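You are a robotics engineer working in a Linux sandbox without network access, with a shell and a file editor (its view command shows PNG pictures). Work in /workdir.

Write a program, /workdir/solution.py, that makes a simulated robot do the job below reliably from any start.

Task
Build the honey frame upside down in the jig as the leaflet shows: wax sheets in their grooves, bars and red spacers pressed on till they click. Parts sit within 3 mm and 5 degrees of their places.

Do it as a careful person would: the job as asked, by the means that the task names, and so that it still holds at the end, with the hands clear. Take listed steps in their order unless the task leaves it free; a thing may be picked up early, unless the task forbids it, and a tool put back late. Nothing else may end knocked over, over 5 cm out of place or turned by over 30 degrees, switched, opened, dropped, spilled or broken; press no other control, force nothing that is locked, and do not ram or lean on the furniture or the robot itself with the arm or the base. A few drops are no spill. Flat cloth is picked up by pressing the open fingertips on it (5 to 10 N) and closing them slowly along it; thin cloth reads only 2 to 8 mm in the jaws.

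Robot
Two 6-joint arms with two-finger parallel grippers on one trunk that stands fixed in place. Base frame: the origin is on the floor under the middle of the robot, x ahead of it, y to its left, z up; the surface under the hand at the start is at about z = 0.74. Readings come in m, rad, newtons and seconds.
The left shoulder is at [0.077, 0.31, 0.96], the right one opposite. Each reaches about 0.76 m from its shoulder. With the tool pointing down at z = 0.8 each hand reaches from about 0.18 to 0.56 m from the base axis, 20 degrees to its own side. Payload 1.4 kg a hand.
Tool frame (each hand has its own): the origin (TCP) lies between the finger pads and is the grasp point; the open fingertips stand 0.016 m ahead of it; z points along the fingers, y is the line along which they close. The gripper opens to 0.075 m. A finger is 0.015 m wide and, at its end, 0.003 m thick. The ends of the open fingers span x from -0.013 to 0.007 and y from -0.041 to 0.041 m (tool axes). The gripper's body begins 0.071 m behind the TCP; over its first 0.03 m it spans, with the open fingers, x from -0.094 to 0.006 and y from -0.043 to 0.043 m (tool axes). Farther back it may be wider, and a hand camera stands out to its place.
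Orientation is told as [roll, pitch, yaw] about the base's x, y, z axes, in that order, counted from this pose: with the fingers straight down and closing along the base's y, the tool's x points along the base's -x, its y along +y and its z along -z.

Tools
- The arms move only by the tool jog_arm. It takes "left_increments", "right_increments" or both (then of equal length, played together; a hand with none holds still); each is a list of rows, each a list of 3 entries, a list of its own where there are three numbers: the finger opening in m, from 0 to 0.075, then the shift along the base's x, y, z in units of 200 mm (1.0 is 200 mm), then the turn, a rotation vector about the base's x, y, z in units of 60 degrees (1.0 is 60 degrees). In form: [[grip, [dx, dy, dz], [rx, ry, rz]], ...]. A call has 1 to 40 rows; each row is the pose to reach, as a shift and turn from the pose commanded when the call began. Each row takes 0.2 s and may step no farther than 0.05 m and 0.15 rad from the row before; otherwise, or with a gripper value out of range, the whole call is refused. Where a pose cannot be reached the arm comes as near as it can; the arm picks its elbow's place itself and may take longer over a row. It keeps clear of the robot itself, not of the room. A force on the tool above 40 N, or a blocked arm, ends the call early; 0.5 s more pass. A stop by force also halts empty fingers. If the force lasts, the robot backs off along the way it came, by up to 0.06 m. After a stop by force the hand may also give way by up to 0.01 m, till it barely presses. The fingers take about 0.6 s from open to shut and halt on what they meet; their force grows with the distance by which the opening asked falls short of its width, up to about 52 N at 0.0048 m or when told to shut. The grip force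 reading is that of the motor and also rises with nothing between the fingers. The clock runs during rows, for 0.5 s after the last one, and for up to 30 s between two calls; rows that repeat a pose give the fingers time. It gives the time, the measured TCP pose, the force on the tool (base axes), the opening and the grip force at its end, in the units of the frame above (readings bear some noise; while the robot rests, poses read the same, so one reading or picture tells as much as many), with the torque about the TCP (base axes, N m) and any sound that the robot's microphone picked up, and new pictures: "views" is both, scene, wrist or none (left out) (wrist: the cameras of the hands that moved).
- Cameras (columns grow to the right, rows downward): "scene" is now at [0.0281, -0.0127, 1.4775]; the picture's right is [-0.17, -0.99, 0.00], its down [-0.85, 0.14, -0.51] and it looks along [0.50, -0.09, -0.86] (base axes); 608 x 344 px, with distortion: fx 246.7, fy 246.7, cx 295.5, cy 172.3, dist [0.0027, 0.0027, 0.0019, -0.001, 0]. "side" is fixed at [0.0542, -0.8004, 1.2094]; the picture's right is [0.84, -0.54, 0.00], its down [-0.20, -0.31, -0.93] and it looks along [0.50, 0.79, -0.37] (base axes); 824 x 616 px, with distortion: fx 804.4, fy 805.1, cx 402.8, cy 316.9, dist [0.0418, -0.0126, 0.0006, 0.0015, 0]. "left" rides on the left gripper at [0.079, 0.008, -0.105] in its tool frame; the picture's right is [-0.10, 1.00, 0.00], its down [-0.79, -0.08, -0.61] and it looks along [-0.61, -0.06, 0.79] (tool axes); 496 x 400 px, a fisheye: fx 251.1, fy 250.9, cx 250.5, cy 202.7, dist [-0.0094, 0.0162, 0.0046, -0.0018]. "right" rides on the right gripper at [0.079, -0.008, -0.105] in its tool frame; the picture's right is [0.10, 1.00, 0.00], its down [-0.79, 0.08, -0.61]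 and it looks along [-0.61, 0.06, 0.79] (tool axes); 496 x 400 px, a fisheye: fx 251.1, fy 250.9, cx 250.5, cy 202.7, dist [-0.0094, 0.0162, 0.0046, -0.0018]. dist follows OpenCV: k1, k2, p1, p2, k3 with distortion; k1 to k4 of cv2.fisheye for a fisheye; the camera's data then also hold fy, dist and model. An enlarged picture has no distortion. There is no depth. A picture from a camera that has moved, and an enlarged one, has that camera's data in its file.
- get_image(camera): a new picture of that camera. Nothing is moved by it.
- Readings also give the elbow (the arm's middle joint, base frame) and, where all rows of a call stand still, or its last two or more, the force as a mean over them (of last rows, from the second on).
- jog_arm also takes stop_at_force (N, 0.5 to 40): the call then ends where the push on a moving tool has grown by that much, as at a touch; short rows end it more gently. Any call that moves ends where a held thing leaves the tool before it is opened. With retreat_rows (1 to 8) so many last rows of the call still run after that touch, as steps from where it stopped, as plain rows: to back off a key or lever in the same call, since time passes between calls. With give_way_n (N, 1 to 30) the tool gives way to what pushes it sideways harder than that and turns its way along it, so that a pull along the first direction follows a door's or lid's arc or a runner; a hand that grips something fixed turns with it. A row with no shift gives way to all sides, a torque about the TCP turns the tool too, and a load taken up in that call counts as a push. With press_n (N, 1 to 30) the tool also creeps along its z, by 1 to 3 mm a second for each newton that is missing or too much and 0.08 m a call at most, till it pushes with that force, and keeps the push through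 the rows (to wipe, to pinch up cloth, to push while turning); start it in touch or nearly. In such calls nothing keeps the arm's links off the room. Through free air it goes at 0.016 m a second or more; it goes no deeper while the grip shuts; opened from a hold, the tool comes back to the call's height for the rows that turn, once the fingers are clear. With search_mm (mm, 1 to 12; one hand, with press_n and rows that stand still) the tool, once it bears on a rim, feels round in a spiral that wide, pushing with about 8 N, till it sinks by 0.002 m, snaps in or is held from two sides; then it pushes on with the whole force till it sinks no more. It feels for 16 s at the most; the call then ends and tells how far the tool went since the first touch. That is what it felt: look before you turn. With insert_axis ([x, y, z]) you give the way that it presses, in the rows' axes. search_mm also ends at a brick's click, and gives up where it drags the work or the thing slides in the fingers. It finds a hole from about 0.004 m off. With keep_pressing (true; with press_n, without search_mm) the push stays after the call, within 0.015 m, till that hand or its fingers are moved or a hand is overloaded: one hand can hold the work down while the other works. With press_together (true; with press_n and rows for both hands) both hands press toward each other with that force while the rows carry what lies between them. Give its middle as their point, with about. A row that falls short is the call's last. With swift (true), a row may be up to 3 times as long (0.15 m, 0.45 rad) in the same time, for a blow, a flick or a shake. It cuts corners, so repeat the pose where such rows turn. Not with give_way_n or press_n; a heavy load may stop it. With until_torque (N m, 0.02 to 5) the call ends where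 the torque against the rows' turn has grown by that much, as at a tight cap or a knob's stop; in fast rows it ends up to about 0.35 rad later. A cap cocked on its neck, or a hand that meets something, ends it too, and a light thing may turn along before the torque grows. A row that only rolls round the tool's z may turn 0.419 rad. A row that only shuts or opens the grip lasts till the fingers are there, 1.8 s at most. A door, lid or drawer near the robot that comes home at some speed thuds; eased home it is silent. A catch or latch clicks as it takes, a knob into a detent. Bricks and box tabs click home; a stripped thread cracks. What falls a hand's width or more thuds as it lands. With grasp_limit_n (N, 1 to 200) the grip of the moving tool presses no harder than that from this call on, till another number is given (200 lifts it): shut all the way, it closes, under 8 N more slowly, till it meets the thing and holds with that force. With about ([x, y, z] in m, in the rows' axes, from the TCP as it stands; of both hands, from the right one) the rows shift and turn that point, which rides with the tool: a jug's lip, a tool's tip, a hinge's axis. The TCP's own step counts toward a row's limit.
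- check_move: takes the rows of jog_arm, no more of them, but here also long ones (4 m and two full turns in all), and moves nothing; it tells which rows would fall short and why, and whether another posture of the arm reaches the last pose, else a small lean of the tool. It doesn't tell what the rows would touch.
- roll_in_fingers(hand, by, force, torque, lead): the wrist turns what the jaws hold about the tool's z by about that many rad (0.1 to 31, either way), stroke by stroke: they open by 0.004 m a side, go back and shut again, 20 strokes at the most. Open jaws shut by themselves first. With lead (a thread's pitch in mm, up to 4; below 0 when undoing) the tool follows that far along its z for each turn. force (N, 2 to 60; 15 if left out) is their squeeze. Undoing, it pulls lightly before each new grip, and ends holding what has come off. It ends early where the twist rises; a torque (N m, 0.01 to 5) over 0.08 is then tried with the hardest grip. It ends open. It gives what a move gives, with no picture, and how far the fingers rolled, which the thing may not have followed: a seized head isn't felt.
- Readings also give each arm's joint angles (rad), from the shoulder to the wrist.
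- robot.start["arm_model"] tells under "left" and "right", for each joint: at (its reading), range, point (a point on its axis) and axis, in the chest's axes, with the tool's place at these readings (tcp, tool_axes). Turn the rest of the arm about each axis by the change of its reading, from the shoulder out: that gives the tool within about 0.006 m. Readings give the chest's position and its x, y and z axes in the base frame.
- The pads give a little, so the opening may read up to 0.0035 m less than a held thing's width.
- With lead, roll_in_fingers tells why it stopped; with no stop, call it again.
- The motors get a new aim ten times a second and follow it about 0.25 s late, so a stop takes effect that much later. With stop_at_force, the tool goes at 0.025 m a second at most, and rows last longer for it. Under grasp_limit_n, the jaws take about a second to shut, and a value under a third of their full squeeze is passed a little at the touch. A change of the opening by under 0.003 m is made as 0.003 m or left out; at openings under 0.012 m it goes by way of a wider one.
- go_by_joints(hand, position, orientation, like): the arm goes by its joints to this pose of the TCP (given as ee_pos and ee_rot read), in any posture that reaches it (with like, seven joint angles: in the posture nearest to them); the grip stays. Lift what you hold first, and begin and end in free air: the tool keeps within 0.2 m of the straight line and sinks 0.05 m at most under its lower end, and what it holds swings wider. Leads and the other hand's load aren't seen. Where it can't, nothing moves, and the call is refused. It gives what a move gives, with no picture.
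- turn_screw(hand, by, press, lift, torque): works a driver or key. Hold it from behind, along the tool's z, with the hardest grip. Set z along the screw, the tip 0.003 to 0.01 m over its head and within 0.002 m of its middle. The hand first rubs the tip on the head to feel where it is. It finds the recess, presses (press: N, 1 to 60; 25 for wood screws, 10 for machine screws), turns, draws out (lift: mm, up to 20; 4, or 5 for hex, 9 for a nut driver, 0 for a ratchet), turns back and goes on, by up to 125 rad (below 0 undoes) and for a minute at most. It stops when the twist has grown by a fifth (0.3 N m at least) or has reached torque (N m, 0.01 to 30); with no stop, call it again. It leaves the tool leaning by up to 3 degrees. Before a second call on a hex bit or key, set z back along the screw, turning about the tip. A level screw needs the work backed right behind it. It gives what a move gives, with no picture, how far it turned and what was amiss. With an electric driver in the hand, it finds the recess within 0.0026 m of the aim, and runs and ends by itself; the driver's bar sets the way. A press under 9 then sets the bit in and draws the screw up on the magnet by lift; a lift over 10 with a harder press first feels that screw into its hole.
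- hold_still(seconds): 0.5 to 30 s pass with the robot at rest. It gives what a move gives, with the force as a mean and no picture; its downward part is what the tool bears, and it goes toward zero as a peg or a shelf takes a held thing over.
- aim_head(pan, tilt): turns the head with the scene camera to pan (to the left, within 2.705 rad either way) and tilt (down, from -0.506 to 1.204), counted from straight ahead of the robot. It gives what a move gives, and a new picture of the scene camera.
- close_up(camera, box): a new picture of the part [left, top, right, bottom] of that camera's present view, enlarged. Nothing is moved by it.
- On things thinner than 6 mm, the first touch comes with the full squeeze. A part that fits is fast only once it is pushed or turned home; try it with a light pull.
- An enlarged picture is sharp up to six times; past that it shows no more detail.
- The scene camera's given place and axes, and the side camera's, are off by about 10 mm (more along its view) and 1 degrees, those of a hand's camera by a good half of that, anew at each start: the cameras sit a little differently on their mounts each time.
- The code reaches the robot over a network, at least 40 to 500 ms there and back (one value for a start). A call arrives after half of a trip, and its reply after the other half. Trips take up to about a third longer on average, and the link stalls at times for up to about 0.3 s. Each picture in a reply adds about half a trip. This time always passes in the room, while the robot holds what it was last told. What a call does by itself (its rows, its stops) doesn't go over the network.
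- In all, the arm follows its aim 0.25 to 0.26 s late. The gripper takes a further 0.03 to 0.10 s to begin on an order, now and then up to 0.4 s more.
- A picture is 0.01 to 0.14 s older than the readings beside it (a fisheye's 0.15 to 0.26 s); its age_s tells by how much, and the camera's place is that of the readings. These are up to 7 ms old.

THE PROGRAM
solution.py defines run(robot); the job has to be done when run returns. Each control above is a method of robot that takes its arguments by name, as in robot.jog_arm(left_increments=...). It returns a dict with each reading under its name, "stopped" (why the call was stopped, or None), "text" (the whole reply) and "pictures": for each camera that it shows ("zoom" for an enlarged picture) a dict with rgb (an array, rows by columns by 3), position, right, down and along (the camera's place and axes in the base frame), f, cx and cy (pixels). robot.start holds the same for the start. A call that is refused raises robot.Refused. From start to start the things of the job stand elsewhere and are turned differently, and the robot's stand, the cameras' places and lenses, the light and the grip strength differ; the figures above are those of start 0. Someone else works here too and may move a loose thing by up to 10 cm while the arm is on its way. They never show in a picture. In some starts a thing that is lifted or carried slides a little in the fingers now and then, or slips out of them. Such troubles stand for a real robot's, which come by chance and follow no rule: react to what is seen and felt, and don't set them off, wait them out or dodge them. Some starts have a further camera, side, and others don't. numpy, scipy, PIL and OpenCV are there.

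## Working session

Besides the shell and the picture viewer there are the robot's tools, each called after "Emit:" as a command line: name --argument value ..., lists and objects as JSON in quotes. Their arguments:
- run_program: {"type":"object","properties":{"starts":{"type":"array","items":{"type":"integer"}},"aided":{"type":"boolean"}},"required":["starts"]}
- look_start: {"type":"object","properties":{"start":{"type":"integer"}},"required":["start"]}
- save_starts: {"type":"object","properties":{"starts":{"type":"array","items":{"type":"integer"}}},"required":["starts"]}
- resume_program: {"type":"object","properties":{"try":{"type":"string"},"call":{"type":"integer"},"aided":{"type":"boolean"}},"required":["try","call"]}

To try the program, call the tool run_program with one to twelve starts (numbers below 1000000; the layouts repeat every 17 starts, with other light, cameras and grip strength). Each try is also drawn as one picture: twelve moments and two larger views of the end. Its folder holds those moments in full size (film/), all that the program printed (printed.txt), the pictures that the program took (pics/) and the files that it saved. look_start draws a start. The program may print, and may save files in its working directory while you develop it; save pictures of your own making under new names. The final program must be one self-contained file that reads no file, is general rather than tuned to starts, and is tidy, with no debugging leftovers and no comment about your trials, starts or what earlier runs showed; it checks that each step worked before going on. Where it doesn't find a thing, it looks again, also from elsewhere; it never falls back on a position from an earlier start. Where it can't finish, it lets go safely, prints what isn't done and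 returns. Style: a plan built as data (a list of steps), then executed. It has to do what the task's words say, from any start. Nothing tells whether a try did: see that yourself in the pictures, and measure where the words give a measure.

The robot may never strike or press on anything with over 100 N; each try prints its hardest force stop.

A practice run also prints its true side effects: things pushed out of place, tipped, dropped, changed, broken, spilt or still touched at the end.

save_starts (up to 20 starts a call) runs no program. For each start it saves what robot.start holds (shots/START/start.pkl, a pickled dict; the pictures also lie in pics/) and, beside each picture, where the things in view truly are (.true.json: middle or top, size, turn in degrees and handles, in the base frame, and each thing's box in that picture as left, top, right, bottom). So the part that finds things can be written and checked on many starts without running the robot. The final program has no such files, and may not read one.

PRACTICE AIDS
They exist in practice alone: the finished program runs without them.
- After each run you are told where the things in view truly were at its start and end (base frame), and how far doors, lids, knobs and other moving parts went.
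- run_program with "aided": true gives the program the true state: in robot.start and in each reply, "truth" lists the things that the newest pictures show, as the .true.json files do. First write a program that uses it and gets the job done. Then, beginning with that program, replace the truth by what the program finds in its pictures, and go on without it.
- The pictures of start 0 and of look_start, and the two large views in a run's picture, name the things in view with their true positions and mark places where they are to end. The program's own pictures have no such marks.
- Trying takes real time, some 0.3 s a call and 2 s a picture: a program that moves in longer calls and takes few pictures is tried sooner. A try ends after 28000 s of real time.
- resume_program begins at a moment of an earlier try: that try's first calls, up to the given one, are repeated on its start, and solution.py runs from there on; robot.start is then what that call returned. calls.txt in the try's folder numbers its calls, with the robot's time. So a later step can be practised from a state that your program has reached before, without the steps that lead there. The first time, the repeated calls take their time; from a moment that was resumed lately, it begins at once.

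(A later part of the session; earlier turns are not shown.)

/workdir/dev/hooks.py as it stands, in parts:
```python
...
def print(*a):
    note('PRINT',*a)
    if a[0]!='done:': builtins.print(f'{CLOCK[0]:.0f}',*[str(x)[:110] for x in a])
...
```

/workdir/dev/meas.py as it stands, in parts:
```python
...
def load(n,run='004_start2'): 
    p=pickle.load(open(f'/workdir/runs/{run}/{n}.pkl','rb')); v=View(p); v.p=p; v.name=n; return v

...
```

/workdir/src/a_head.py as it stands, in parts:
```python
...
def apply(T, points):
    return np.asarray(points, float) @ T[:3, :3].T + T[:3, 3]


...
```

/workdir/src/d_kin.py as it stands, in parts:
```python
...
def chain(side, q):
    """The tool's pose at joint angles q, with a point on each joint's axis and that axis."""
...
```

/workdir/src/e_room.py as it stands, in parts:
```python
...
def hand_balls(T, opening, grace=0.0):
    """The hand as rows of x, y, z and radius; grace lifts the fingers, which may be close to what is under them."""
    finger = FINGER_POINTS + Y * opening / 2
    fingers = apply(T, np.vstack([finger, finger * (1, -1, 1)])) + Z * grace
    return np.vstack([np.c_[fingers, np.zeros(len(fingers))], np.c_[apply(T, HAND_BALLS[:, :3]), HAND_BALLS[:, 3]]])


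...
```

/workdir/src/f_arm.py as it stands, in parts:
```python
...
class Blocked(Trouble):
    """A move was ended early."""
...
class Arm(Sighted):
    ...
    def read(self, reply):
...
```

View /tmp/o.png

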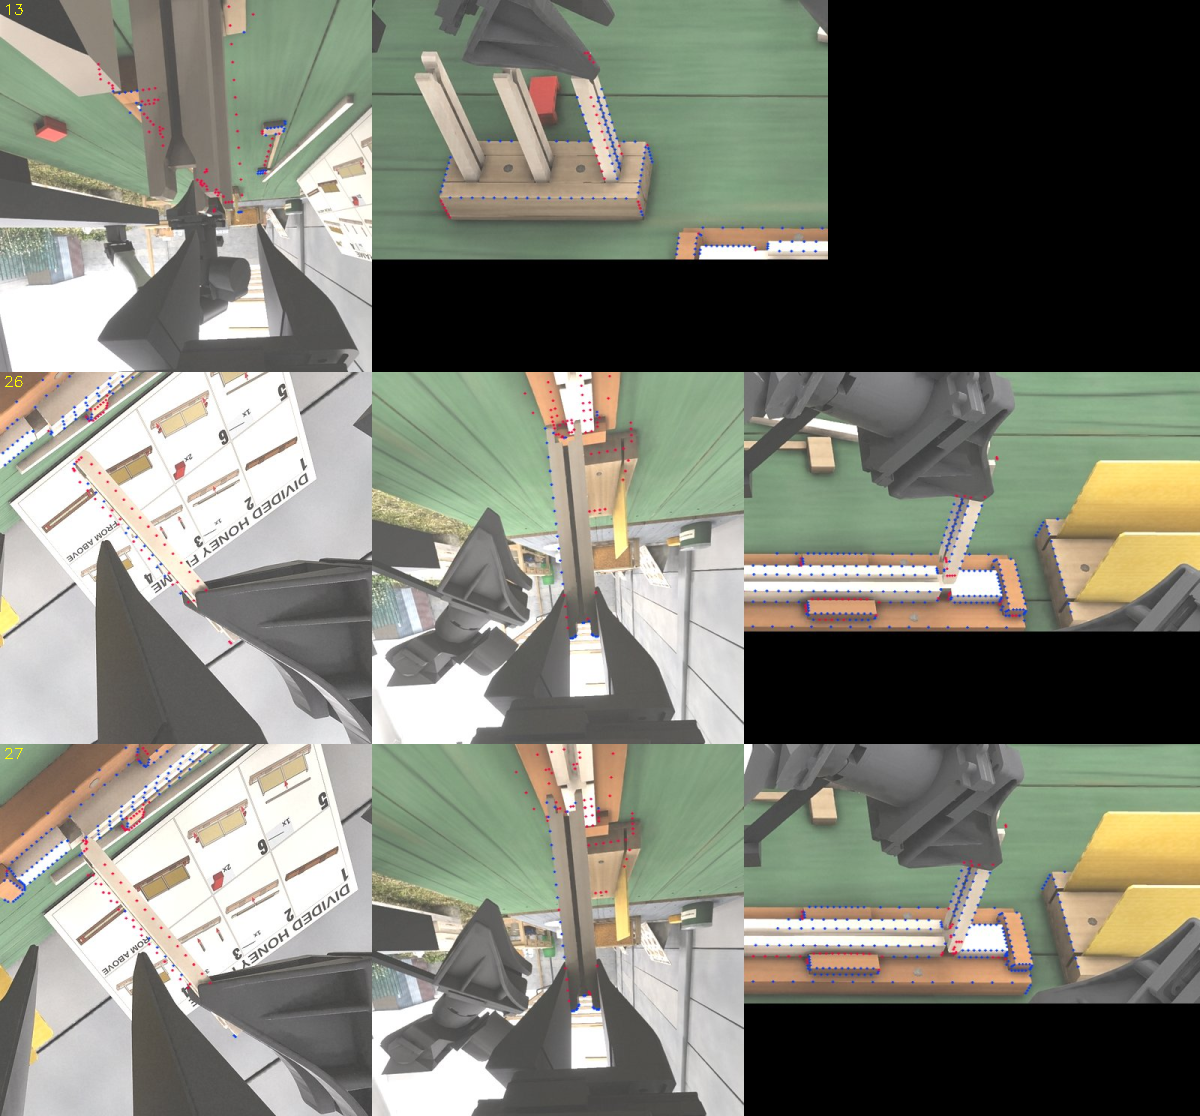

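```bash
cd /workdir; awk '$1>350 && $1<452' runs/021_start11/log.txt | grep -v 'route\|jaws' | cut -c1-175 | head -36; echo ------; grep '####\|press done' runs/021_start11/log.txt | cut -c1-120;  echo ------; awk '$1>690 && $1<767' runs/021_start3/log.txt | grep -v 'route\|jaws\|side bar 0\|wax sheet 0\|spacer 0\|NOT DONE' | cut -c1-175 | head -16; echo -----; awk '$1>55 && $1<215' runs/021_start6/log.txt | grep -v 'route\|side bar 0\|wax sheet 0\|spacer 0\|NOT DONE\|travel\|bottom bar 0' | cut -c1-175 | head -30
```

```text
 350.9   slide l [-45.8 7.3 18.4 1.3 10.1 0.8] miss46.7 w31.3 F[7.7 -1. 0.1]
 358.1   steady l [-0.4 0.3 4.1 0.2 -0. 0.6] miss1.3 w31.3 F[-5.5 0.4 -0.2] 7s
 360.1 == grasp done  TRUE [75. 384. 76.] yaw -90.0 tilt 0 est [75.2 385.1 76.2]
 363.4     part [73.2 385.9 41.8 -0. 0.3 0. ]  w8.4 F[-8.1 0.5 -1.3]
 363.4 v027 l:0.85/55 d2.7 s:0.77/61 d0.4 | side bar 0.41 0.56/85 [72.5 385.3 43.4 0.7 -0.6 -0. ] mv1.9 t0.1
 363.4 == lift done  TRUE [72. 385. 111.] yaw -90.0 tilt 1 est [71.9 384.4 113.3]
 368.4   travel l 2 [-0.58 1.05 -0.96 -0.19 0.11 0.56] [5. 1. 17. -4. -12. -9.] w8.4 F[5.8 -3.9 1. ]
 373.2   travel r 1 [0.49 0.34 0.9 -2.26 0.53 0.84] [16. 2. 25. -23. -51. -5.] w22.4 F[-2.3 -1.9 2. ]
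 373.2 v028 r:0.80/97 d1.1 l:0.69/146 d4.1 s:0.60/108 d1.1 | side bar 0.44 0.52/73 [-5.8 182.3 46. 3.7 2.1 0.2] mv4.4 t0.4
 385.2   steady l [-2.4 1. -9.8 0.6 1. -0.1] miss5.5 w8.4 F[9.6 -5. 0.8] 12s
 385.2 v029 r:0.81/102 d0.8 l:0.67/146 d1.5 s:0.66/105 d0.9 | side bar 0.57 0.63/62 [-1.7 177.6 31.8 4.5 -0.9 -0.3] mv2.7 t0.4
 397.1   steady l [-1.8 0.6 5.9 -0.1 -0.1 0. ] miss2.5 w8.4 F[-6.6 4.6 -2.3] 12s
 400.1     part [-2.4 177.7 31.5 4.3 0.5 -0.1]  w8.4 F[6.4 -4.1 3.4]
 402.7     part [2.7 168. 35.2 3.1 -0.5 -0.2] [-0. -0.7 -1. ] w8.4 F[5.2 -2.5 5.5]
 405.7     part [-1.1 172.7 35.3 -0.7 -0. -0.1] [-0. -0. -0.] w8.4 F[4.3 -2.2 1.9]
 408.2     part [1.5 172.5 33.4 -0.5 -0. 0. ] [-0. -0. -1.2] w8.4 F[-7.4 4.3 2.9]
 410.6     part [1.9 171.2 33.4 -0.7 -0.4 -0.2] [-0. -0. -2.4] w8.4 F[1.2 -0.4 5.4]
 412.6     part [-3. 179.1 39.3 4.2 0.8 0. ]  w8.4 F[-6. 4.2 -1.1]
 412.6 v030 r:0.80/99 d0.8 l:0.72/158 d2.1 s:0.66/109 d0.6 | side bar 0.47 0.54/73 [-2.7 180.3 39.8 4. 0.3 0.3] mv1.3 t0.4
 424.4   steady l [11.8 -6.9 -12.9 -1. -1.7 -0.1] miss17.3 w8.4 F[8.6 -4.5 -2.9] 12s
 424.4 v031 r:0.76/138 d0.9 l:0.72/150 d1.5 s:0.69/100 d0.7 | side bar 0.48 0.64/69 [15. 167.9 26.9 2.7 -1.5 0. ] mv1.6 t0.4
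 433.7    >> left hand out of reach, approached as far as the arm can: row 2 (row 2: joint 4 at its end (1 is at the shoulder); short by 0.022 m and 0.052 rad)
 433.7   steady l [-3.6 -0.8 0.9 -0.4 0.6 0.4] miss4.9 w8.4 F[-7. 3.9 -3.6] 9s
 433.7 v032 r:0.82/100 d0.1 l:0.66/147 d2.1 s:0.71/103 d0.6 | side bar 0.28 0.44/80 [-2. 173.8 41.1 3.7 -1.5 0. ] mv3.2 t0.4
 435.5    >> left hand out of reach, approached as far as the arm can: row 1 (row 1: joint 4 at its end (1 is at the shoulder); short by 0.009 m and 0.035 rad)
 436.3    >> left hand out of reach, approached as far as the arm can: row 1 (row 1: joint 4 at its end (1 is at the shoulder); short by 0.007 m and 0.035 rad)
 437.1    >> left hand out of reach, approached as far as the arm can: row 1 (row 1: joint 4 at its end (1 is at the shoulder); short by 0.007 m and 0.035 rad)
 437.1   steady l [0.5 1.4 -5.3 -0.3 -1.4 1.2] miss3.3 w8.4 F[-6. 3.3 -0.4] 3s
 437.1 v033 r:0.77/115 d0.1 l:0.68/154 d1.9 s:0.70/108 d0.5 | side bar 0.29 0.44/93 [2.4 174.9 37.3 2.8 -2.2 1.1] mv3.0 t0.4
 438.9    >> left hand out of reach, approached as far as the arm can: row 1 (row 1: joint 4 at its end (1 is at the shoulder); short by 0.011 m and 0.017 rad)
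 439.8    >> left hand out of reach, approached as far as the arm can: row 1 (row 1: joint 4 at its end (1 is at the shoulder); short by 0.006 m and 0.035 rad)
 440.6    >> left hand out of reach, approached as far as the arm can: row 1 (row 1: joint 4 at its end (1 is at the shoulder); short by 0.006 m and 0.035 rad)
 440.6   steady l [13.2 0.5 -7.6 -2.1 -4.2 1.7] miss20.4 w8.4 F[-9.2 5.4 5.2] 4s
 440.6 PRINT setback: the left arm cannot go straight there
 449.9   travel r 3 [-0.59 -0.04 0.22 -0.18 -0. -0.01] [-4. -16. 59. -26. 16. 19.] w22.4 F[0.3 0.9 -1.4]
 449.9 PRINT setback: the left arm cannot reach there
------
  53.9 ##### top bar SEAT [0. 0. 20. 0. 0. 0.] r0.05@[0,-25,8] w22 t1 k1 t0.1
 126.7 ##### side bar SEAT [-0. -173.8 20.  0.  0.  0. ] r0.47@[0,0,80] w9 t65 k0 t0.1
 215.3 == press done clicks 1 TRUE [0. -173. 90.] yaw -90.0 tilt 0 est [-0.8 -173.3 90. ]
 219.4 ##### side bar SEAT [0. 0. 20. 0. 0. 0.] l0.23@[0,0,100] w22 t40 k0 t0.1
 332.3 == press done clicks 2 TRUE [0. 0. 91.] yaw -90.0 tilt 0 est [0.3 -2.6 91. ]
 335.9 ##### side bar SEAT [0. 173.8 20. 0. 0. 0. ] l0.03@[0,0,80] w9 t5 k0 t0.1
------
 690.3     part [-0.5 -85.2 31.9 0.  0.2 -179.9] [-0. -0. -0.] w1.3 F[-4.3 -0.8 -0.9]
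 690.3 == put done  TRUE [1. -86. 90.] yaw 90.0 tilt 0 est [-0.5 -85.2 89.9]
 695.2   slide r [-0.5 -0.2 -2.3 -0.1 0.3 -0. ] miss0.9 w15.3 F[-0.1 0. -2.6]
 695.2 == let_go done  TRUE [1. -86. 90.] yaw 90.0 tilt 0 est [-0.5 -85.2 89.9]
 695.2 PRINT done: slide the right wax sheet into its grooves
 695.2 ##### bottom bar SEAT [0. 0. 150. 0. 0. 0.] r0.60@[0,-20,8] w10 t37 k14 t1.0
 702.2   travel r 2 [0.35 1.2 -0.79 -0.84 0.53 1.26] [-1. -20. 13. 9. 14. 2.] w31.4 F[-7.5 -2.3 0.2]
 702.2 v045 r:0.82/86 d0.0 s:0.78/78 d0.0 | bottom bar NOT 0.10 0.17/66 [142.1 2.3 9.6 -0.2 -0.5 -0. ] mv0.0 t0.4
 702.2 v046 r:0.73/106 d1.3 s:0.70/91 d0.6 | bottom bar 0.55 0.68/18 [150.7 -7.2 -3.5 -8.2 -0.7 -1.4] mv18.3 t0.4
 711.9   steady r [-3.5 -2.1 -6.8 -0. 0.6 0.1] miss4.6 w31.4 F[4.2 1.5 -0.1] 10s
 711.9 v047 r:0.56/80 d0.8 s:0.65/86 d0.4 | bottom bar 0.38 0.51/12 [152. -7.6 -9.6 -7.8 -0.7 -1.4] mv6.3 t0.4
 717.0   steady r [1.3 1.1 5. 0.1 -0.2 -0. ] miss2.3 w31.4 F[-2.4 -0.6 0.7] 5s
 719.5   slide r [-0.4 1.1 12.5 -0. 0.1 -0.1] miss3.9 w31.4 F[2.6 -0.1 7.6]
 731.9   steady r [6.9 3.6 12.8 1.1 -1.8 0.1] miss8.7 w31.2 F[-0.1 -0.3 5. ] 12s
 731.9 PRINT setback: the hand does not get to the bottom bar
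 740.8   travel l 2 [0.59 -0.04 0.22 -0.18 -0. 0.01] [1. -2. 11. -14. -10. -1.] w35.2 F[-2.2 -2.2 -2.4]
-----
  55.1 ##### top bar SEAT [0. 0. 20. 0. 0. 0.] l1.18@[0,50,15] w22 t47 k27 t0.2
  63.9 v008 l:0.81/65 d1.7 s:0.86/172 d5.2 | top bar 0.82 0.87/128 [216.9 55.7 0.5 0. -0.8 0.7] mv0.5 t0.2
  68.5   steady l [-0.8 1.3 -2.1 0.2 0.4 0. ] miss1.7 w44.2 F[2. 0.5 -1.6] 5s
  70.4   slide l [1.4 0.6 5. -0. -0.1 -0. ] miss2.1 w44.2 F[-8.7 2.7 3.1]
  82.9   steady l [4.6 -1. 5.1 -0.5 -1.1 -0.2] miss4.9 w44.2 F[-0.9 0.1 2.2] 12s
  82.9 PRINT setback: the hand does not get to the top bar
  84.3   jaws l 58 w58.1 F[4.4 -0.9 1.8] 0.0
  86.5   slide l [-5.9 2.5 -13. 0.5 1.5 0.1] miss7.5 w58.1 F[2.5 -0.7 -2.2]
  86.5 == let_go done  
  95.3 v014 s:0.86/199 d0.7 | top bar 0.93 0.98/73 [218.9 54.8 0.6 0. -0.8 0.2] mv2.2 t0.1
  95.3 ##### top bar SEAT [0. 0. 20. 0. 0. 0.] l1.20@[0,50,15] w22 t47 k27 t0.2
 105.7 v018 l:0.79/52 d1.2 s:0.81/169 d0.1 | top bar 0.86 0.90/108 [219. 55. 0.3 0.1 -0.8 0.3] mv0.3 t0.1
 114.3   steady l [-1.7 -1.5 -1.8 0.2 0.1 -0.1] miss2.4 w44.2 F[-4.4 1.2 -0.4] 9s
 116.3   slide l [2.5 -0.9 7.5 -0.1 -0.6 0. ] miss3.5 w44.2 F[-5.9 1.2 1.5]
 128.8   steady l [-0.3 -1.1 5.1 -0.1 -0.4 -0.2] miss1.9 w44.2 F[-13.4 3.3 3.2] 13s
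 131.0   jaws l 0 w7.6 F[-1.9 0.8 1.6] 42.5
 131.0 PRINT setback: the top bar is not between the fingers
 132.3   jaws l 22 w21.5 F[0.7 0.1 1.1] 0.0
 134.5   slide l [-3.1 2.7 -12.6 0.7 1.5 0.3] miss5.6 w21.5 F[-2.9 0.6 -1.4]
 134.5 == let_go done  
 143.4 v024 s:0.86/199 d0.5 | top bar 0.44 0.47/73 [222.5 53.6 0.4 0. -0.7 0.6] mv3.7 t0.1
 143.4 ##### top bar SEAT [0. 0. 20. 0. 0. 0.] l1.24@[0,50,15] w22 t47 k27 t1.8
 155.6 v028 l:0.78/49 d1.1 s:0.85/169 d0.2 | top bar 0.28 0.42/111 [225.6 53.9 -0.2 0.1 -0.6 0.2] mv3.2 t0.1
 160.1   steady l [-1.6 0.7 -3. 0.7 0.5 0.7] miss1.9 w44.6 F[-4.2 0.7 1.6] 4s
 162.0   slide l [0.8 -1.4 4.4 -0.1 -0.2 -0.2] miss2.1 w44.6 F[-0.4 0.3 3.9]
 174.5   steady l [2.4 -2.5 4.8 -0.3 -0.6 -0.2] miss3.8 w44.6 F[-0.3 -0.5 3.4] 12s
 176.7   jaws l 0 w21.5 F[0.3 0.2 2.3] 36.1
 176.7 == grasp done  TRUE [236. 52. 11.] yaw 90.0 tilt 15 est [225.5 53.9 7.8]
 179.2     part [218.6 57.6 2. 0.7 1.1 0.4]  w21.5 F[2.5 -0.7 -2.3]
 179.2 v029 l:0.77/43 d2.0 s:0.86/169 d0.2 | top bar 0.79 0.83/90 [231.5 54.6 2.8 0.4 -16.1 0.2] mv3.9 t0.2
```

```bash
cd /workdir; cat > solution.py <<'E'
exec(open('/workdir/dev/lib.py').read())
def run(robot):
    arms=[Arm(robot,'left',1),Arm(robot,'right',-1)]; rng=np.random.default_rng(int(abs(robot.start['left_wrist_force'][0]*1e3+robot.start['right_ee_pos'][0]*1e4+robot.start['left_ee_pos'][1]*1e4)))
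    out=[]
    def both(seqs):
        rows={}
        for a,seq in zip(arms,seqs):
            start=chain(a.side,a.aim)[0]; r=[]
            for q in seq:
                s=gap(start,chain(a.side,q)[0]); r.append([0.03,(s[:3]/.2).tolist(),(s[3:]/(60*DEG)).tolist()])
            rows[a.name+'_increments']=r; a.aim=seq[-1]
        rep=robot.jog_arm(**rows)
        if rep['stopped'] or 'out of reach' in rep['text']: print(rep['text'][:200]); raise Blocked()
        for a in arms: a.read(rep)
        return np.array([a.q-a.aim for a in arms])
    def go(qs):
        n=int(max(np.linalg.norm((q-a.aim)*(1.6,1.6,1.3,1,1,1)) for a,q in zip(arms,qs))/.055)+3
        seqs=[np.linspace(a.aim,q,n+1)[1:] for a,q in zip(arms,qs)]
        for k in range(0,n,14): r=both([s[k:k+14] for s in seqs])
        return r
    def pick(a):
        while True:
            q=vec(rng.uniform(-.15,.15)+0.05*a.side,rng.uniform(-.1,1.0),rng.uniform(-1.0,.8),rng.uniform(-1.9,-.25),rng.uniform(-1.1,1.1),rng.uniform(-1.7,1.7))
            T=chain(a.side,q)[0]; b=hand_balls(T,.03)
            if b[:,2].min()>.97 and b[:,0].max()<.72 and b[:,0].min()>.22 and (b[:,1]*a.side).min()>.07 and (b[:,1]*a.side).max()<.46 and T[2,2]<-.1 and T[2,3]<1.15: return q
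    try:
      go([vec(0,0.1,0,-.3,0,0)]*2)
      for it in range(6):
        qs=[pick(a) for a in arms]; go([vec(0,0.1,0,-.3,0,0)]*2) if it else None; go(qs); rec={'q':qs}
        def away(s):
            both([[q+s*.025,q+s*.05,q+s*.05] for q in qs]); return both([list(np.linspace(q+s*.05,q,6)[1:]) for q in qs])
        for s in (1,-1):
            rec['band',s]=away(s)
            for amp,n,hold in ((1,15,1),(1.7,15,1),(2.4,15,1),(1,16,2),(1.6,16,2)):
                away(s)
                sg=vec(1,1,-1,1,1,1)
                rec[amp,hold,s]=both([[q+amp*TREMOR*(-1)**(k//hold)*max(1-k/(n-1),0) for k in range(n)] for q in qs])
        out.append(rec)
    except (Blocked,robot.Refused) as e: print('stop',str(e)[:100])
    pickle.dump(out,open('fr.pkl','wb'))
E
```

```text
(no output)
```

Emit:
run_program --starts '[0,1,4,10,11,12]'

```text
start 0: the program ran to its end; ended at 28 s after 13 calls; force stops 0; side effects: none; picture: runs/022_start0/film.png
truly, at the start (base frame, m): grooved top bar middle [0.647, -0.207, 0.748], turned 87.0 degrees; wax foundation sheet middle [0.451, -0.385, 0.804], turned -90.0 degrees; wax foundation sheet middle [0.509, -0.385, 0.804], turned -90.0 degrees; side bar middle [0.54, 0.355, 0.816], turned -90.0 degrees; side bar middle [0.54, 0.305, 0.816], turned -90.0 degrees; side bar middle [0.54, 0.255, 0.816], turned -90.0 degrees; thin bottom bar middle [0.605, -0.03, 0.755], turned -90.0 degrees; frame spacer middle [0.467, 0.312, 0.747], turned -122.0 degrees; frame spacer middle [0.537, 0.109, 0.747], turned -24.0 degrees
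truly, at the end (base frame, m): grooved top bar middle [0.647, -0.207, 0.748], turned 87.0 degrees; wax foundation sheet middle [0.451, -0.385, 0.804], turned -90.0 degrees; wax foundation sheet middle [0.509, -0.385, 0.804], turned -90.0 degrees; side bar middle [0.54, 0.355, 0.816], turned -90.0 degrees; side bar middle [0.54, 0.305, 0.816], turned -90.0 degrees; side bar middle [0.54, 0.255, 0.816], turned -90.0 degrees; thin bottom bar middle [0.605, -0.03, 0.755], turned -90.0 degrees; frame spacer middle [0.467, 0.312, 0.747], turned -122.0 degrees; frame spacer middle [0.537, 0.109, 0.747], turned -24.0 degrees; honey frame leaflet middle [0.803, -0.018, 0.873], turned -86.0 degrees; frame pins tin middle [0.82, -0.43, 0.762], turned -102.0 degrees
stop row 2 steps farther than a row can; nothing moved

start 1: the program ran to its end; ended at 29 s after 14 calls; force stops 0; side effects: none; picture: runs/022_start1/film.png
truly, at the start (base frame, m): grooved top bar middle [0.556, -0.136, 0.748], turned -86.0 degrees; wax foundation sheet middle [0.451, -0.435, 0.804], turned -90.0 degrees; wax foundation sheet middle [0.509, -0.435, 0.804], turned -90.0 degrees; side bar middle [0.54, 0.305, 0.816], turned -90.0 degrees; side bar middle [0.54, 0.255, 0.816], turned -90.0 degrees; side bar middle [0.54, 0.205, 0.816], turned -90.0 degrees; thin bottom bar middle [0.653, -0.107, 0.745], turned -103.0 degrees; frame spacer middle [0.62, 0.275, 0.747], turned 95.0 degrees; frame spacer middle [0.296, 0.083, 0.747], turned -70.0 degrees
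truly, at the end (base frame, m): grooved top bar middle [0.556, -0.136, 0.748], turned -86.0 degrees; wax foundation sheet middle [0.451, -0.435, 0.804], turned -90.0 degrees; wax foundation sheet middle [0.509, -0.435, 0.804], turned -90.0 degrees; side bar middle [0.54, 0.305, 0.816], turned -90.0 degrees; side bar middle [0.54, 0.255, 0.816], turned -90.0 degrees; side bar middle [0.54, 0.205, 0.816], turned -90.0 degrees; thin bottom bar middle [0.653, -0.107, 0.745], turned -103.0 degrees; frame spacer middle [0.62, 0.275, 0.747], turned 95.0 degrees; frame spacer middle [0.296, 0.083, 0.747], turned -70.0 degrees; beeswax cake middle [0.8, 0.34, 0.756], turned -90.0 degrees; frame pins tin middle [0.82, -0.48, 0.762], turned -102.0 degrees
stop row 2 steps farther than a row can; nothing moved

start 4: the program ran to its end; ended at 32 s after 14 calls; force stops 0; side effects: none; picture: runs/022_start4/film.png
truly, at the start (base frame, m): grooved top bar middle [0.528, -0.006, 0.748], turned -90.0 degrees; wax foundation sheet middle [0.451, -0.385, 0.804], turned -90.0 degrees; wax foundation sheet middle [0.509, -0.385, 0.804], turned -90.0 degrees; side bar middle [0.54, 0.355, 0.816], turned -90.0 degrees; side bar middle [0.54, 0.305, 0.816], turned -90.0 degrees; side bar middle [0.54, 0.255, 0.816], turned -90.0 degrees; thin bottom bar middle [0.607, -0.049, 0.755], turned -92.0 degrees; frame spacer middle [0.262, 0.22, 0.747], turned -15.0 degrees; frame spacer middle [0.333, 0.132, 0.747], turned -41.0 degrees
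truly, at the end (base frame, m): grooved top bar middle [0.528, -0.006, 0.748], turned -90.0 degrees; wax foundation sheet middle [0.451, -0.385, 0.804], turned -90.0 degrees; wax foundation sheet middle [0.509, -0.385, 0.804], turned -90.0 degrees; side bar middle [0.54, 0.355, 0.816], turned -90.0 degrees; side bar middle [0.54, 0.305, 0.816], turned -90.0 degrees; side bar middle [0.54, 0.255, 0.816], turned -90.0 degrees; thin bottom bar middle [0.607, -0.049, 0.755], turned -92.0 degrees; frame spacer middle [0.262, 0.22, 0.747], turned -15.0 degrees; frame spacer middle [0.333, 0.132, 0.747], turned -41.0 degrees; beeswax cake middle [0.8, 0.39, 0.756], turned -90.0 degrees; frame pins tin middle [0.82, -0.43, 0.762], turned -102.0 degrees; honey frame leaflet middle [0.792, -0.014, 0.873], turned -80.0 degrees
stop row 2 steps farther than a row can; nothing moved

start 10: the program ran to its end; ended at 21 s after 10 calls; force stops 0; side effects: none; picture: runs/022_start10/film.png
truly, at the start (base frame, m): grooved top bar middle [0.343, -0.098, 0.748], turned 94.0 degrees; wax foundation sheet middle [0.451, -0.435, 0.804], turned -90.0 degrees; wax foundation sheet middle [0.509, -0.435, 0.804], turned -90.0 degrees; side bar middle [0.54, 0.305, 0.816], turned -90.0 degrees; side bar middle [0.54, 0.255, 0.816], turned -90.0 degrees; side bar middle [0.54, 0.205, 0.816], turned -90.0 degrees; thin bottom bar middle [0.555, -0.092, 0.745], turned -86.0 degrees; frame spacer middle [0.581, 0.114, 0.747], turned 82.0 degrees; frame spacer middle [0.637, 0.159, 0.747], turned -156.0 degrees; honey frame leaflet middle [0.784, -0.177, 0.873], turned -84.0 degrees
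truly, at the end (base frame, m): grooved top bar middle [0.343, -0.098, 0.748], turned 94.0 degrees; wax foundation sheet middle [0.451, -0.435, 0.804], turned -90.0 degrees; wax foundation sheet middle [0.509, -0.435, 0.804], turned -90.0 degrees; side bar middle [0.54, 0.305, 0.816], turned -90.0 degrees; side bar middle [0.54, 0.255, 0.816], turned -90.0 degrees; side bar middle [0.54, 0.205, 0.816], turned -90.0 degrees; thin bottom bar middle [0.555, -0.092, 0.745], turned -86.0 degrees; frame spacer middle [0.581, 0.114, 0.747], turned 82.0 degrees; frame spacer middle [0.637, 0.159, 0.747], turned -156.0 degrees; honey frame leaflet middle [0.784, -0.177, 0.873], turned -84.0 degrees; beeswax cake middle [0.8, 0.34, 0.756], turned -90.0 degrees; frame pins tin middle [0.82, -0.48, 0.762], turned -102.0 degrees
stop row 2 steps farther than a row can; nothing moved

start 11: the program ran to its end; ended at 27 s after 13 calls; force stops 0; side effects: none; picture: runs/022_start11/film.png
truly, at the start (base frame, m): grooved top bar middle [0.564, -0.143, 0.748], turned -91.0 degrees; wax foundation sheet middle [0.451, -0.485, 0.804], turned -90.0 degrees; wax foundation sheet middle [0.509, -0.485, 0.804], turned -90.0 degrees; side bar middle [0.54, 0.255, 0.816], turned -90.0 degrees; side bar middle [0.54, 0.205, 0.816], turned -90.0 degrees; side bar middle [0.54, 0.155, 0.816], turned -90.0 degrees; thin bottom bar middle [0.605, -0.13, 0.755], turned -90.0 degrees; frame spacer middle [0.372, 0.227, 0.747], turned -88.0 degrees; frame spacer middle [0.619, 0.088, 0.747], turned -113.0 degrees
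truly, at the end (base frame, m): grooved top bar middle [0.564, -0.143, 0.748], turned -91.0 degrees; wax foundation sheet middle [0.451, -0.485, 0.804], turned -90.0 degrees; wax foundation sheet middle [0.509, -0.485, 0.804], turned -90.0 degrees; side bar middle [0.54, 0.255, 0.816], turned -90.0 degrees; side bar middle [0.54, 0.205, 0.816], turned -90.0 degrees; side bar middle [0.54, 0.155, 0.816], turned -90.0 degrees; thin bottom bar middle [0.605, -0.13, 0.755], turned -90.0 degrees; frame spacer middle [0.372, 0.227, 0.747], turned -88.0 degrees; frame spacer middle [0.619, 0.088, 0.747], turned -113.0 degrees; honey frame leaflet middle [0.833, -0.211, 0.873], turned -88.0 degrees; beeswax cake middle [0.8, 0.29, 0.756], turned -90.0 degrees
stop row 2 steps farther than a row can; nothing moved

start 12: the program ran to its end; ended at 27 s after 13 calls; force stops 0; side effects: none; picture: runs/022_start12/film.png
truly, at the start (base frame, m): grooved top bar middle [0.554, -0.047, 0.748], turned -92.0 degrees; wax foundation sheet middle [0.451, -0.385, 0.804], turned -90.0 degrees; wax foundation sheet middle [0.509, -0.385, 0.804], turned -90.0 degrees; side bar middle [0.54, 0.355, 0.816], turned -90.0 degrees; side bar middle [0.54, 0.305, 0.816], turned -90.0 degrees; side bar middle [0.54, 0.255, 0.816], turned -90.0 degrees; thin bottom bar middle [0.605, -0.029, 0.755], turned -90.0 degrees; frame spacer middle [0.605, 0.353, 0.747], turned 30.0 degrees; frame spacer middle [0.393, -0.042, 0.747], turned 34.0 degrees
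truly, at the end (base frame, m): grooved top bar middle [0.554, -0.047, 0.748], turned -92.0 degrees; wax foundation sheet middle [0.451, -0.385, 0.804], turned -90.0 degrees; wax foundation sheet middle [0.509, -0.385, 0.804], turned -90.0 degrees; side bar middle [0.54, 0.355, 0.816], turned -90.0 degrees; side bar middle [0.54, 0.305, 0.816], turned -90.0 degrees; side bar middle [0.54, 0.255, 0.816], turned -90.0 degrees; thin bottom bar middle [0.605, -0.029, 0.755], turned -90.0 degrees; frame spacer middle [0.605, 0.353, 0.747], turned 30.0 degrees; frame spacer middle [0.393, -0.042, 0.747], turned 34.0 degrees; beeswax cake middle [0.8, 0.39, 0.756], turned -90.0 degrees
stop row 2 steps farther than a row can; nothing moved
```

```bash
cd /workdir; python - <<'E'
s=open('solution.py').read()
s=s.replace("((1,15,1),(1.7,15,1),(2.4,15,1),(1,16,2),(1.6,16,2))","((1,15,1),(1.01,15,1),(1.5,15,1),(2,15,1),(1,16,2),(1.5,16,2))")
s=s.replace("sg=vec(1,1,-1,1,1,1)","sg=vec(1,1,-1,-1,1,-1) if amp!=1.01 else np.ones(6)").replace("q+amp*TREMOR*","q+amp*sg*TREMOR*")
s=s.replace("s*.025,q+s*.05,q+s*.05]","s*.017,q+s*.034,q+s*.05,q+s*.05]").replace("rec['band',s]=away(s)","rec['band',s]=away(s); out.append(rec) if s==1 else None").replace("        out.append(rec)\n    except","    except")
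s=s.replace("s*.017","s*.017*vec(1,1,1,1,1,1)")
s=s.replace("""        rep=robot.jog_arm(**rows)
""","""        try: rep=robot.jog_arm(**rows)
        except robot.Refused: rep=robot.jog_arm(**rows,swift=True); out[-1]['swift']=1
""")
open('solution.py','w').write(s)
E
```

```text
(no output)
```

Emit:
run_program --starts '[1,10,11,12]'

```text
start 1: the program ran to its end; ended at 639 s after 280 calls; force stops 0; side effects: none; picture: runs/023_start1/film.png
truly, at the start (base frame, m): grooved top bar middle [0.556, -0.136, 0.748], turned -86.0 degrees; wax foundation sheet middle [0.451, -0.435, 0.804], turned -90.0 degrees; wax foundation sheet middle [0.509, -0.435, 0.804], turned -90.0 degrees; side bar middle [0.54, 0.305, 0.816], turned -90.0 degrees; side bar middle [0.54, 0.255, 0.816], turned -90.0 degrees; side bar middle [0.54, 0.205, 0.816], turned -90.0 degrees; thin bottom bar middle [0.653, -0.107, 0.745], turned -103.0 degrees; frame spacer middle [0.62, 0.275, 0.747], turned 95.0 degrees; frame spacer middle [0.296, 0.083, 0.747], turned -70.0 degrees
truly, at the end (base frame, m): grooved top bar middle [0.556, -0.136, 0.748], turned -86.0 degrees; wax foundation sheet middle [0.451, -0.435, 0.804], turned -90.0 degrees; wax foundation sheet middle [0.509, -0.435, 0.804], turned -90.0 degrees; side bar middle [0.54, 0.305, 0.816], turned -90.0 degrees; side bar middle [0.54, 0.255, 0.816], turned -90.0 degrees; side bar middle [0.54, 0.205, 0.816], turned -90.0 degrees; thin bottom bar middle [0.653, -0.107, 0.745], turned -103.0 degrees; frame spacer middle [0.62, 0.275, 0.747], turned 95.0 degrees; frame spacer middle [0.296, 0.083, 0.747], turned -70.0 degrees; honey frame leaflet middle [0.826, -0.111, 0.873],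 turned -91.0 degrees; beeswax cake middle [0.8, 0.34, 0.756], turned -90.0 degrees

start 10: the program ran to its end; ended at 624 s after 285 calls; force stops 0; side effects: none; picture: runs/023_start10/film.png
truly, at the start (base frame, m): grooved top bar middle [0.343, -0.098, 0.748], turned 94.0 degrees; wax foundation sheet middle [0.451, -0.435, 0.804], turned -90.0 degrees; wax foundation sheet middle [0.509, -0.435, 0.804], turned -90.0 degrees; side bar middle [0.54, 0.305, 0.816], turned -90.0 degrees; side bar middle [0.54, 0.255, 0.816], turned -90.0 degrees; side bar middle [0.54, 0.205, 0.816], turned -90.0 degrees; thin bottom bar middle [0.555, -0.092, 0.745], turned -86.0 degrees; frame spacer middle [0.581, 0.114, 0.747], turned 82.0 degrees; frame spacer middle [0.637, 0.159, 0.747], turned -156.0 degrees; honey frame leaflet middle [0.784, -0.177, 0.873], turned -84.0 degrees
truly, at the end (base frame, m): grooved top bar middle [0.343, -0.098, 0.748], turned 94.0 degrees; wax foundation sheet middle [0.451, -0.435, 0.804], turned -90.0 degrees; wax foundation sheet middle [0.509, -0.435, 0.804], turned -90.0 degrees; side bar middle [0.54, 0.305, 0.816], turned -90.0 degrees; side bar middle [0.54, 0.255, 0.816], turned -90.0 degrees; side bar middle [0.54, 0.205, 0.816], turned -90.0 degrees; thin bottom bar middle [0.555, -0.092, 0.745], turned -86.0 degrees; frame spacer middle [0.581, 0.114, 0.747], turned 82.0 degrees; frame spacer middle [0.637, 0.159, 0.747], turned -156.0 degrees; honey frame leaflet middle [0.784, -0.177, 0.873], turned -84.0 degrees; beeswax cake middle [0.8, 0.34, 0.756], turned -90.0 degrees; frame pins tin middle [0.82, -0.48, 0.762], turned -102.0 degrees

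start 11: the program ran to its end; ended at 642 s after 294 calls; force stops 0; side effects: none; picture: runs/023_start11/film.png
truly, at the start (base frame, m): grooved top bar middle [0.564, -0.143, 0.748], turned -91.0 degrees; wax foundation sheet middle [0.451, -0.485, 0.804], turned -90.0 degrees; wax foundation sheet middle [0.509, -0.485, 0.804], turned -90.0 degrees; side bar middle [0.54, 0.255, 0.816], turned -90.0 degrees; side bar middle [0.54, 0.205, 0.816], turned -90.0 degrees; side bar middle [0.54, 0.155, 0.816], turned -90.0 degrees; thin bottom bar middle [0.605, -0.13, 0.755], turned -90.0 degrees; frame spacer middle [0.372, 0.227, 0.747], turned -88.0 degrees; frame spacer middle [0.619, 0.088, 0.747], turned -113.0 degrees
truly, at the end (base frame, m): grooved top bar middle [0.564, -0.143, 0.748], turned -91.0 degrees; wax foundation sheet middle [0.451, -0.485, 0.804], turned -90.0 degrees; wax foundation sheet middle [0.509, -0.485, 0.804], turned -90.0 degrees; side bar middle [0.54, 0.255, 0.816], turned -90.0 degrees; side bar middle [0.54, 0.205, 0.816], turned -90.0 degrees; side bar middle [0.54, 0.155, 0.816], turned -90.0 degrees; thin bottom bar middle [0.605, -0.13, 0.755], turned -90.0 degrees; frame spacer middle [0.372, 0.227, 0.747], turned -88.0 degrees; frame spacer middle [0.619, 0.088, 0.747], turned -113.0 degrees; beeswax cake middle [0.8, 0.29, 0.756], turned -90.0 degrees; frame pins tin middle [0.82, -0.53, 0.762], turned -102.0 degrees; honey frame leaflet middle [0.833, -0.211, 0.873], turned -88.0 degrees

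start 12: the program ran to its end; ended at 624 s after 280 calls; force stops 0; side effects: none; picture: runs/023_start12/film.png
truly, at the start (base frame, m): grooved top bar middle [0.554, -0.047, 0.748], turned -92.0 degrees; wax foundation sheet middle [0.451, -0.385, 0.804], turned -90.0 degrees; wax foundation sheet middle [0.509, -0.385, 0.804], turned -90.0 degrees; side bar middle [0.54, 0.355, 0.816], turned -90.0 degrees; side bar middle [0.54, 0.305, 0.816], turned -90.0 degrees; side bar middle [0.54, 0.255, 0.816], turned -90.0 degrees; thin bottom bar middle [0.605, -0.029, 0.755], turned -90.0 degrees; frame spacer middle [0.605, 0.353, 0.747], turned 30.0 degrees; frame spacer middle [0.393, -0.042, 0.747], turned 34.0 degrees
truly, at the end (base frame, m): grooved top bar middle [0.554, -0.047, 0.748], turned -92.0 degrees; wax foundation sheet middle [0.451, -0.385, 0.804], turned -90.0 degrees; wax foundation sheet middle [0.509, -0.385, 0.804], turned -90.0 degrees; side bar middle [0.54, 0.355, 0.816], turned -90.0 degrees; side bar middle [0.54, 0.305, 0.816], turned -90.0 degrees; side bar middle [0.54, 0.255, 0.816], turned -90.0 degrees; thin bottom bar middle [0.605, -0.029, 0.755], turned -90.0 degrees; frame spacer middle [0.605, 0.353, 0.747], turned 30.0 degrees; frame spacer middle [0.393, -0.042, 0.747], turned 34.0 degrees; beeswax cake middle [0.8, 0.39, 0.756], turned -90.0 degrees; honey frame leaflet middle [0.812, -0.012, 0.873], turned -83.0 degrees; frame pins tin middle [0.82, -0.43, 0.762], turned -102.0 degrees
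```

```bash
cd /workdir; cat > dev/an_fr.py <<'E'
exec(open('/workdir/dev/lib.py').read())
np.set_printoptions(precision=1,suppress=True,linewidth=170)
D=[]
for s in (1,10,11,12):
    for rec in pickle.load(open(f'/workdir/runs/023_start{s}/fr.pkl','rb')):
        for k,side in enumerate((1,-1)):
            if (1.5,2,-1) in rec: D.append((s,side,rec['q'][k],{key:v[k]*1e3 for key,v in rec.items() if isinstance(key,tuple)},rec.get('swift')))
def loads(side,q):
    T,p,ax=chain(side,q)
    pts=[(p[1]+p[2])/2,(p[2]+p[3])/2,(p[3]+p[4])/2,apply(T,(-.044,0,-.11))]
    out=np.zeros((6,4))
    for j in range(6):
        for m,first in enumerate((1,2,3,5)):
            if j<=first: out[j,m]=np.cross(pts[m]-p[j],-Z)@ax[j]*9.81
    return out
if __name__=='__main__':
  print(len(D),sum(d[4] is not None for d in D))
  for s,side,q,r,sw in D[::2]:
    band=(r['band',1]-r['band',-1])/2; off=(r['band',1]+r['band',-1])/2
    print(s,side,(loads(side,q)@vec(1.5,1.2,.4,.9))[1:5],'band',band,'off',off)
  for key in ((1,1),(1.01,1),(1.5,1),(2,1),(1,2),(1.5,2)):
    h=np.array([(d[3][(*key,1)]-d[3][(*key,-1)])/2 for d in D]); o=np.array([(d[3][(*key,1)]+d[3][(*key,-1)])/2 for d in D])
    print(key,'hyst rms',np.sqrt((h**2).mean(0)),'max',np.abs(h).max(0),'off mean',o.mean(0),'sd',o.std(0))
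E
python dev/an_fr.py
```

```text
48 28
1 1 [11.3  5.5  0.8 -0.3] band [ 5.  21.6  4.2  8.2  8.7  7.9] off [-1.2 -1.7  6.2 -3.7 -2.1 -1.4]
1 1 [ 5.2  5.4  0.7 -0.1] band [ 8.8  8.6 10.8  7.7  2.6  7. ] off [-0.9  5.2 -3.1  2.1 -0.2 -0.1]
1 1 [ 5.5  5.8  1.1 -0.1] band [ 5.5 10.3 15.1  4.6  6.2 10.1] off [ 0.2  2.8 -2.1 -0.2 -0.1 -0.2]
1 1 [6.1 5.5 0.8 0.3] band [ 4.1  8.6  9.9  8.9 11.7 10.4] off [-0.9  2.7 -1.6  1.   1.2 -1.3]
1 1 [5.7 5.7 1.1 0.1] band [ 3.8 12.4  8.6  7.3  8.9  7.8] off [ 2.   0.5  1.5 -3.  -2.5 -0.4]
1 1 [9.  5.2 0.9 0.2] band [ 3.7 13.6 10.7  8.9 13.3 11.4] off [-0.2 -0.5  4.2  3.6  3.6 -3.5]
10 1 [11.2  5.6  1.   0.2] band [ 5.2 20.5 -2.3 10.7 10.1  8.3] off [ 1.1  3.8 10.6 -4.4 -1.1  4.7]
10 1 [ 4.2  5.   0.3 -0.3] band [ 2.6  9.   8.2  8.9 11.3  7.7] off [-2.1  1.7  0.7  2.9  0.1  3. ]
10 1 [11.1  5.7  1.2 -0.1] band [ 5.4 17.7  0.2  8.5  6.4  6.6] off [ 1.   2.5  3.3 -0.9 -2.9 -1.7]
10 1 [7.  5.7 1.  0.2] band [ 5.3 14.2  3.8 11.7  6.2  4.9] off [-3.1  4.2  0.1  0.7  4.5  0.5]
10 1 [6.6 5.  0.3 0.1] band [ 1.9 10.8 10.6  6.8  8.5  8.7] off [-0.4  2.   3.5 -3.5  1.6  1.2]
10 1 [10.   5.8  1.1  0.1] band [ 4.4 19.8  6.9  9.4  6.3  8.9] off [-0.2  5.7  0.9  1.7 -0.2 -1.3]
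11 1 [10.7  5.3  0.7 -0.2] band [ 4.6 21.   5.4  6.6  6.4  9.8] off [  0.9  -3.9   8.4 -10.3  -2.3  -1.9]
11 1 [7.5 5.1 0.9 0.2] band [ 2.9 16.6  4.3  7.4 10.6  7.7] off [-1.5  1.5  0.3  2.4  2.2  0.4]
11 1 [7.1 5.  0.5 0.2] band [ 3.5  7.9  9.1  5.1 12.6  8.5] off [ 1.3 11.1 -9.8 11.1  1.5 -1.3]
11 1 [10.9  5.2  0.8  0.1] band [ 5.1 11.3  4.5  5.6  9.   8.2] off [-0.8  4.2  8.  -1.6  1.3 -0.9]
11 1 [11.1  5.2  0.7  0.3] band [ 6.9 14.7 -4.3 10.7 11.6  2.4] off [-0.4  5.7  7.7  1.8 -0.  -1.6]
11 1 [10.6  5.9  1.2 -0.1] band [ 3.8 22.1 -0.4 13.2 10.7 11.4] off [-0.5  6.2  3.5 -1.9  4.5  2.2]
12 1 [ 6.5  5.7  1.  -0.1] band [ 5.6  9.5 10.2 10.9  9.2  7.6] off [ 1.2 -0.9  5.3 -3.9 -3.9 -4.9]
12 1 [ 5.   5.4  0.7 -0.3] band [ 5.7 11.3  4.6 13.5  9.5  9.6] off [-0.5  0.5  4.   1.6 -2.8 -1.1]
12 1 [5.7 5.2 0.5 0.2] band [ 2.9 11.4  7.3  6.9 13.  12.8] off [-1.7  1.3 -1.2  1.4  2.   0.5]
12 1 [11.8  5.4  0.7 -0.3] band [ 4.4 19.8 -2.6  8.  14.3 11.6] off [-0.6  2.6 -0.5  3.5 -0.3  3.1]
12 1 [5.1 5.7 1.1 0.1] band [ 5.  12.2 10.2  2.   8.7 10.3] off [-4.3 -0.9  2.5 -2.4  5.6 -0.1]
12 1 [9.7 5.  0.3 0.3] band [ 5.4 18.2 -2.6 10.9 10.   9.7] off [-0.2  3.  -2.   3.8  1.9 -2. ]
(1, 1) hyst rms [0.8 3.  4.3 3.2 1.1 1.3] max [ 2.   9.5 11.4  7.4  2.9  2.7] off mean [ 0.4  2.2  0.4  2.  -0.1 -0. ] sd [1.1 2.3 4.7 3.9 1.7 1.8]
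(1.01, 1) hyst rms [1.  2.5 4.  2.9 1.5 1.5] max [ 3.   6.9 14.6  7.7  4.   3.7] off mean [ 0.2  2.1  1.3  1.7 -0.1 -0.4] sd [1.2 4.2 4.4 2.7 2.5 1.5]
(1.5, 1) hyst rms [1.  2.5 4.  2.9 1.5 1.5] max [ 2.   5.8 16.9  7.5  4.   3.2] off mean [ 0.3  2.2  1.5  1.6 -0.2  0.1] sd [1.  2.8 4.4 3.9 2.  1.9]
(2, 1) hyst rms [1.  2.1 3.6 3.5 1.4 1.3] max [ 2.9  6.1 10.9  8.5  3.9  3. ] off mean [ 0.3  1.8 -0.4  2.8 -0.1  0.3] sd [1.2 2.9 6.1 4.6 1.9 2.1]
(1, 2) hyst rms [0.9 1.7 3.4 2.9 1.3 1.3] max [1.9 5.  8.7 8.5 4.  4.1] off mean [ 0.2  2.1  1.7  0.9 -0.  -0.5] sd [1.  2.1 4.7 3.6 1.8 1.5]
(1.5, 2) hyst rms [1.  2.4 4.  3.2 1.3 1.7] max [ 2.6  6.8 13.2  7.7  2.8  3.8] off mean [-0.1  1.8  1.2  1.1 -0.  -0.3] sd [1.1 2.4 4.5 3.6 2.1 1.9]
```

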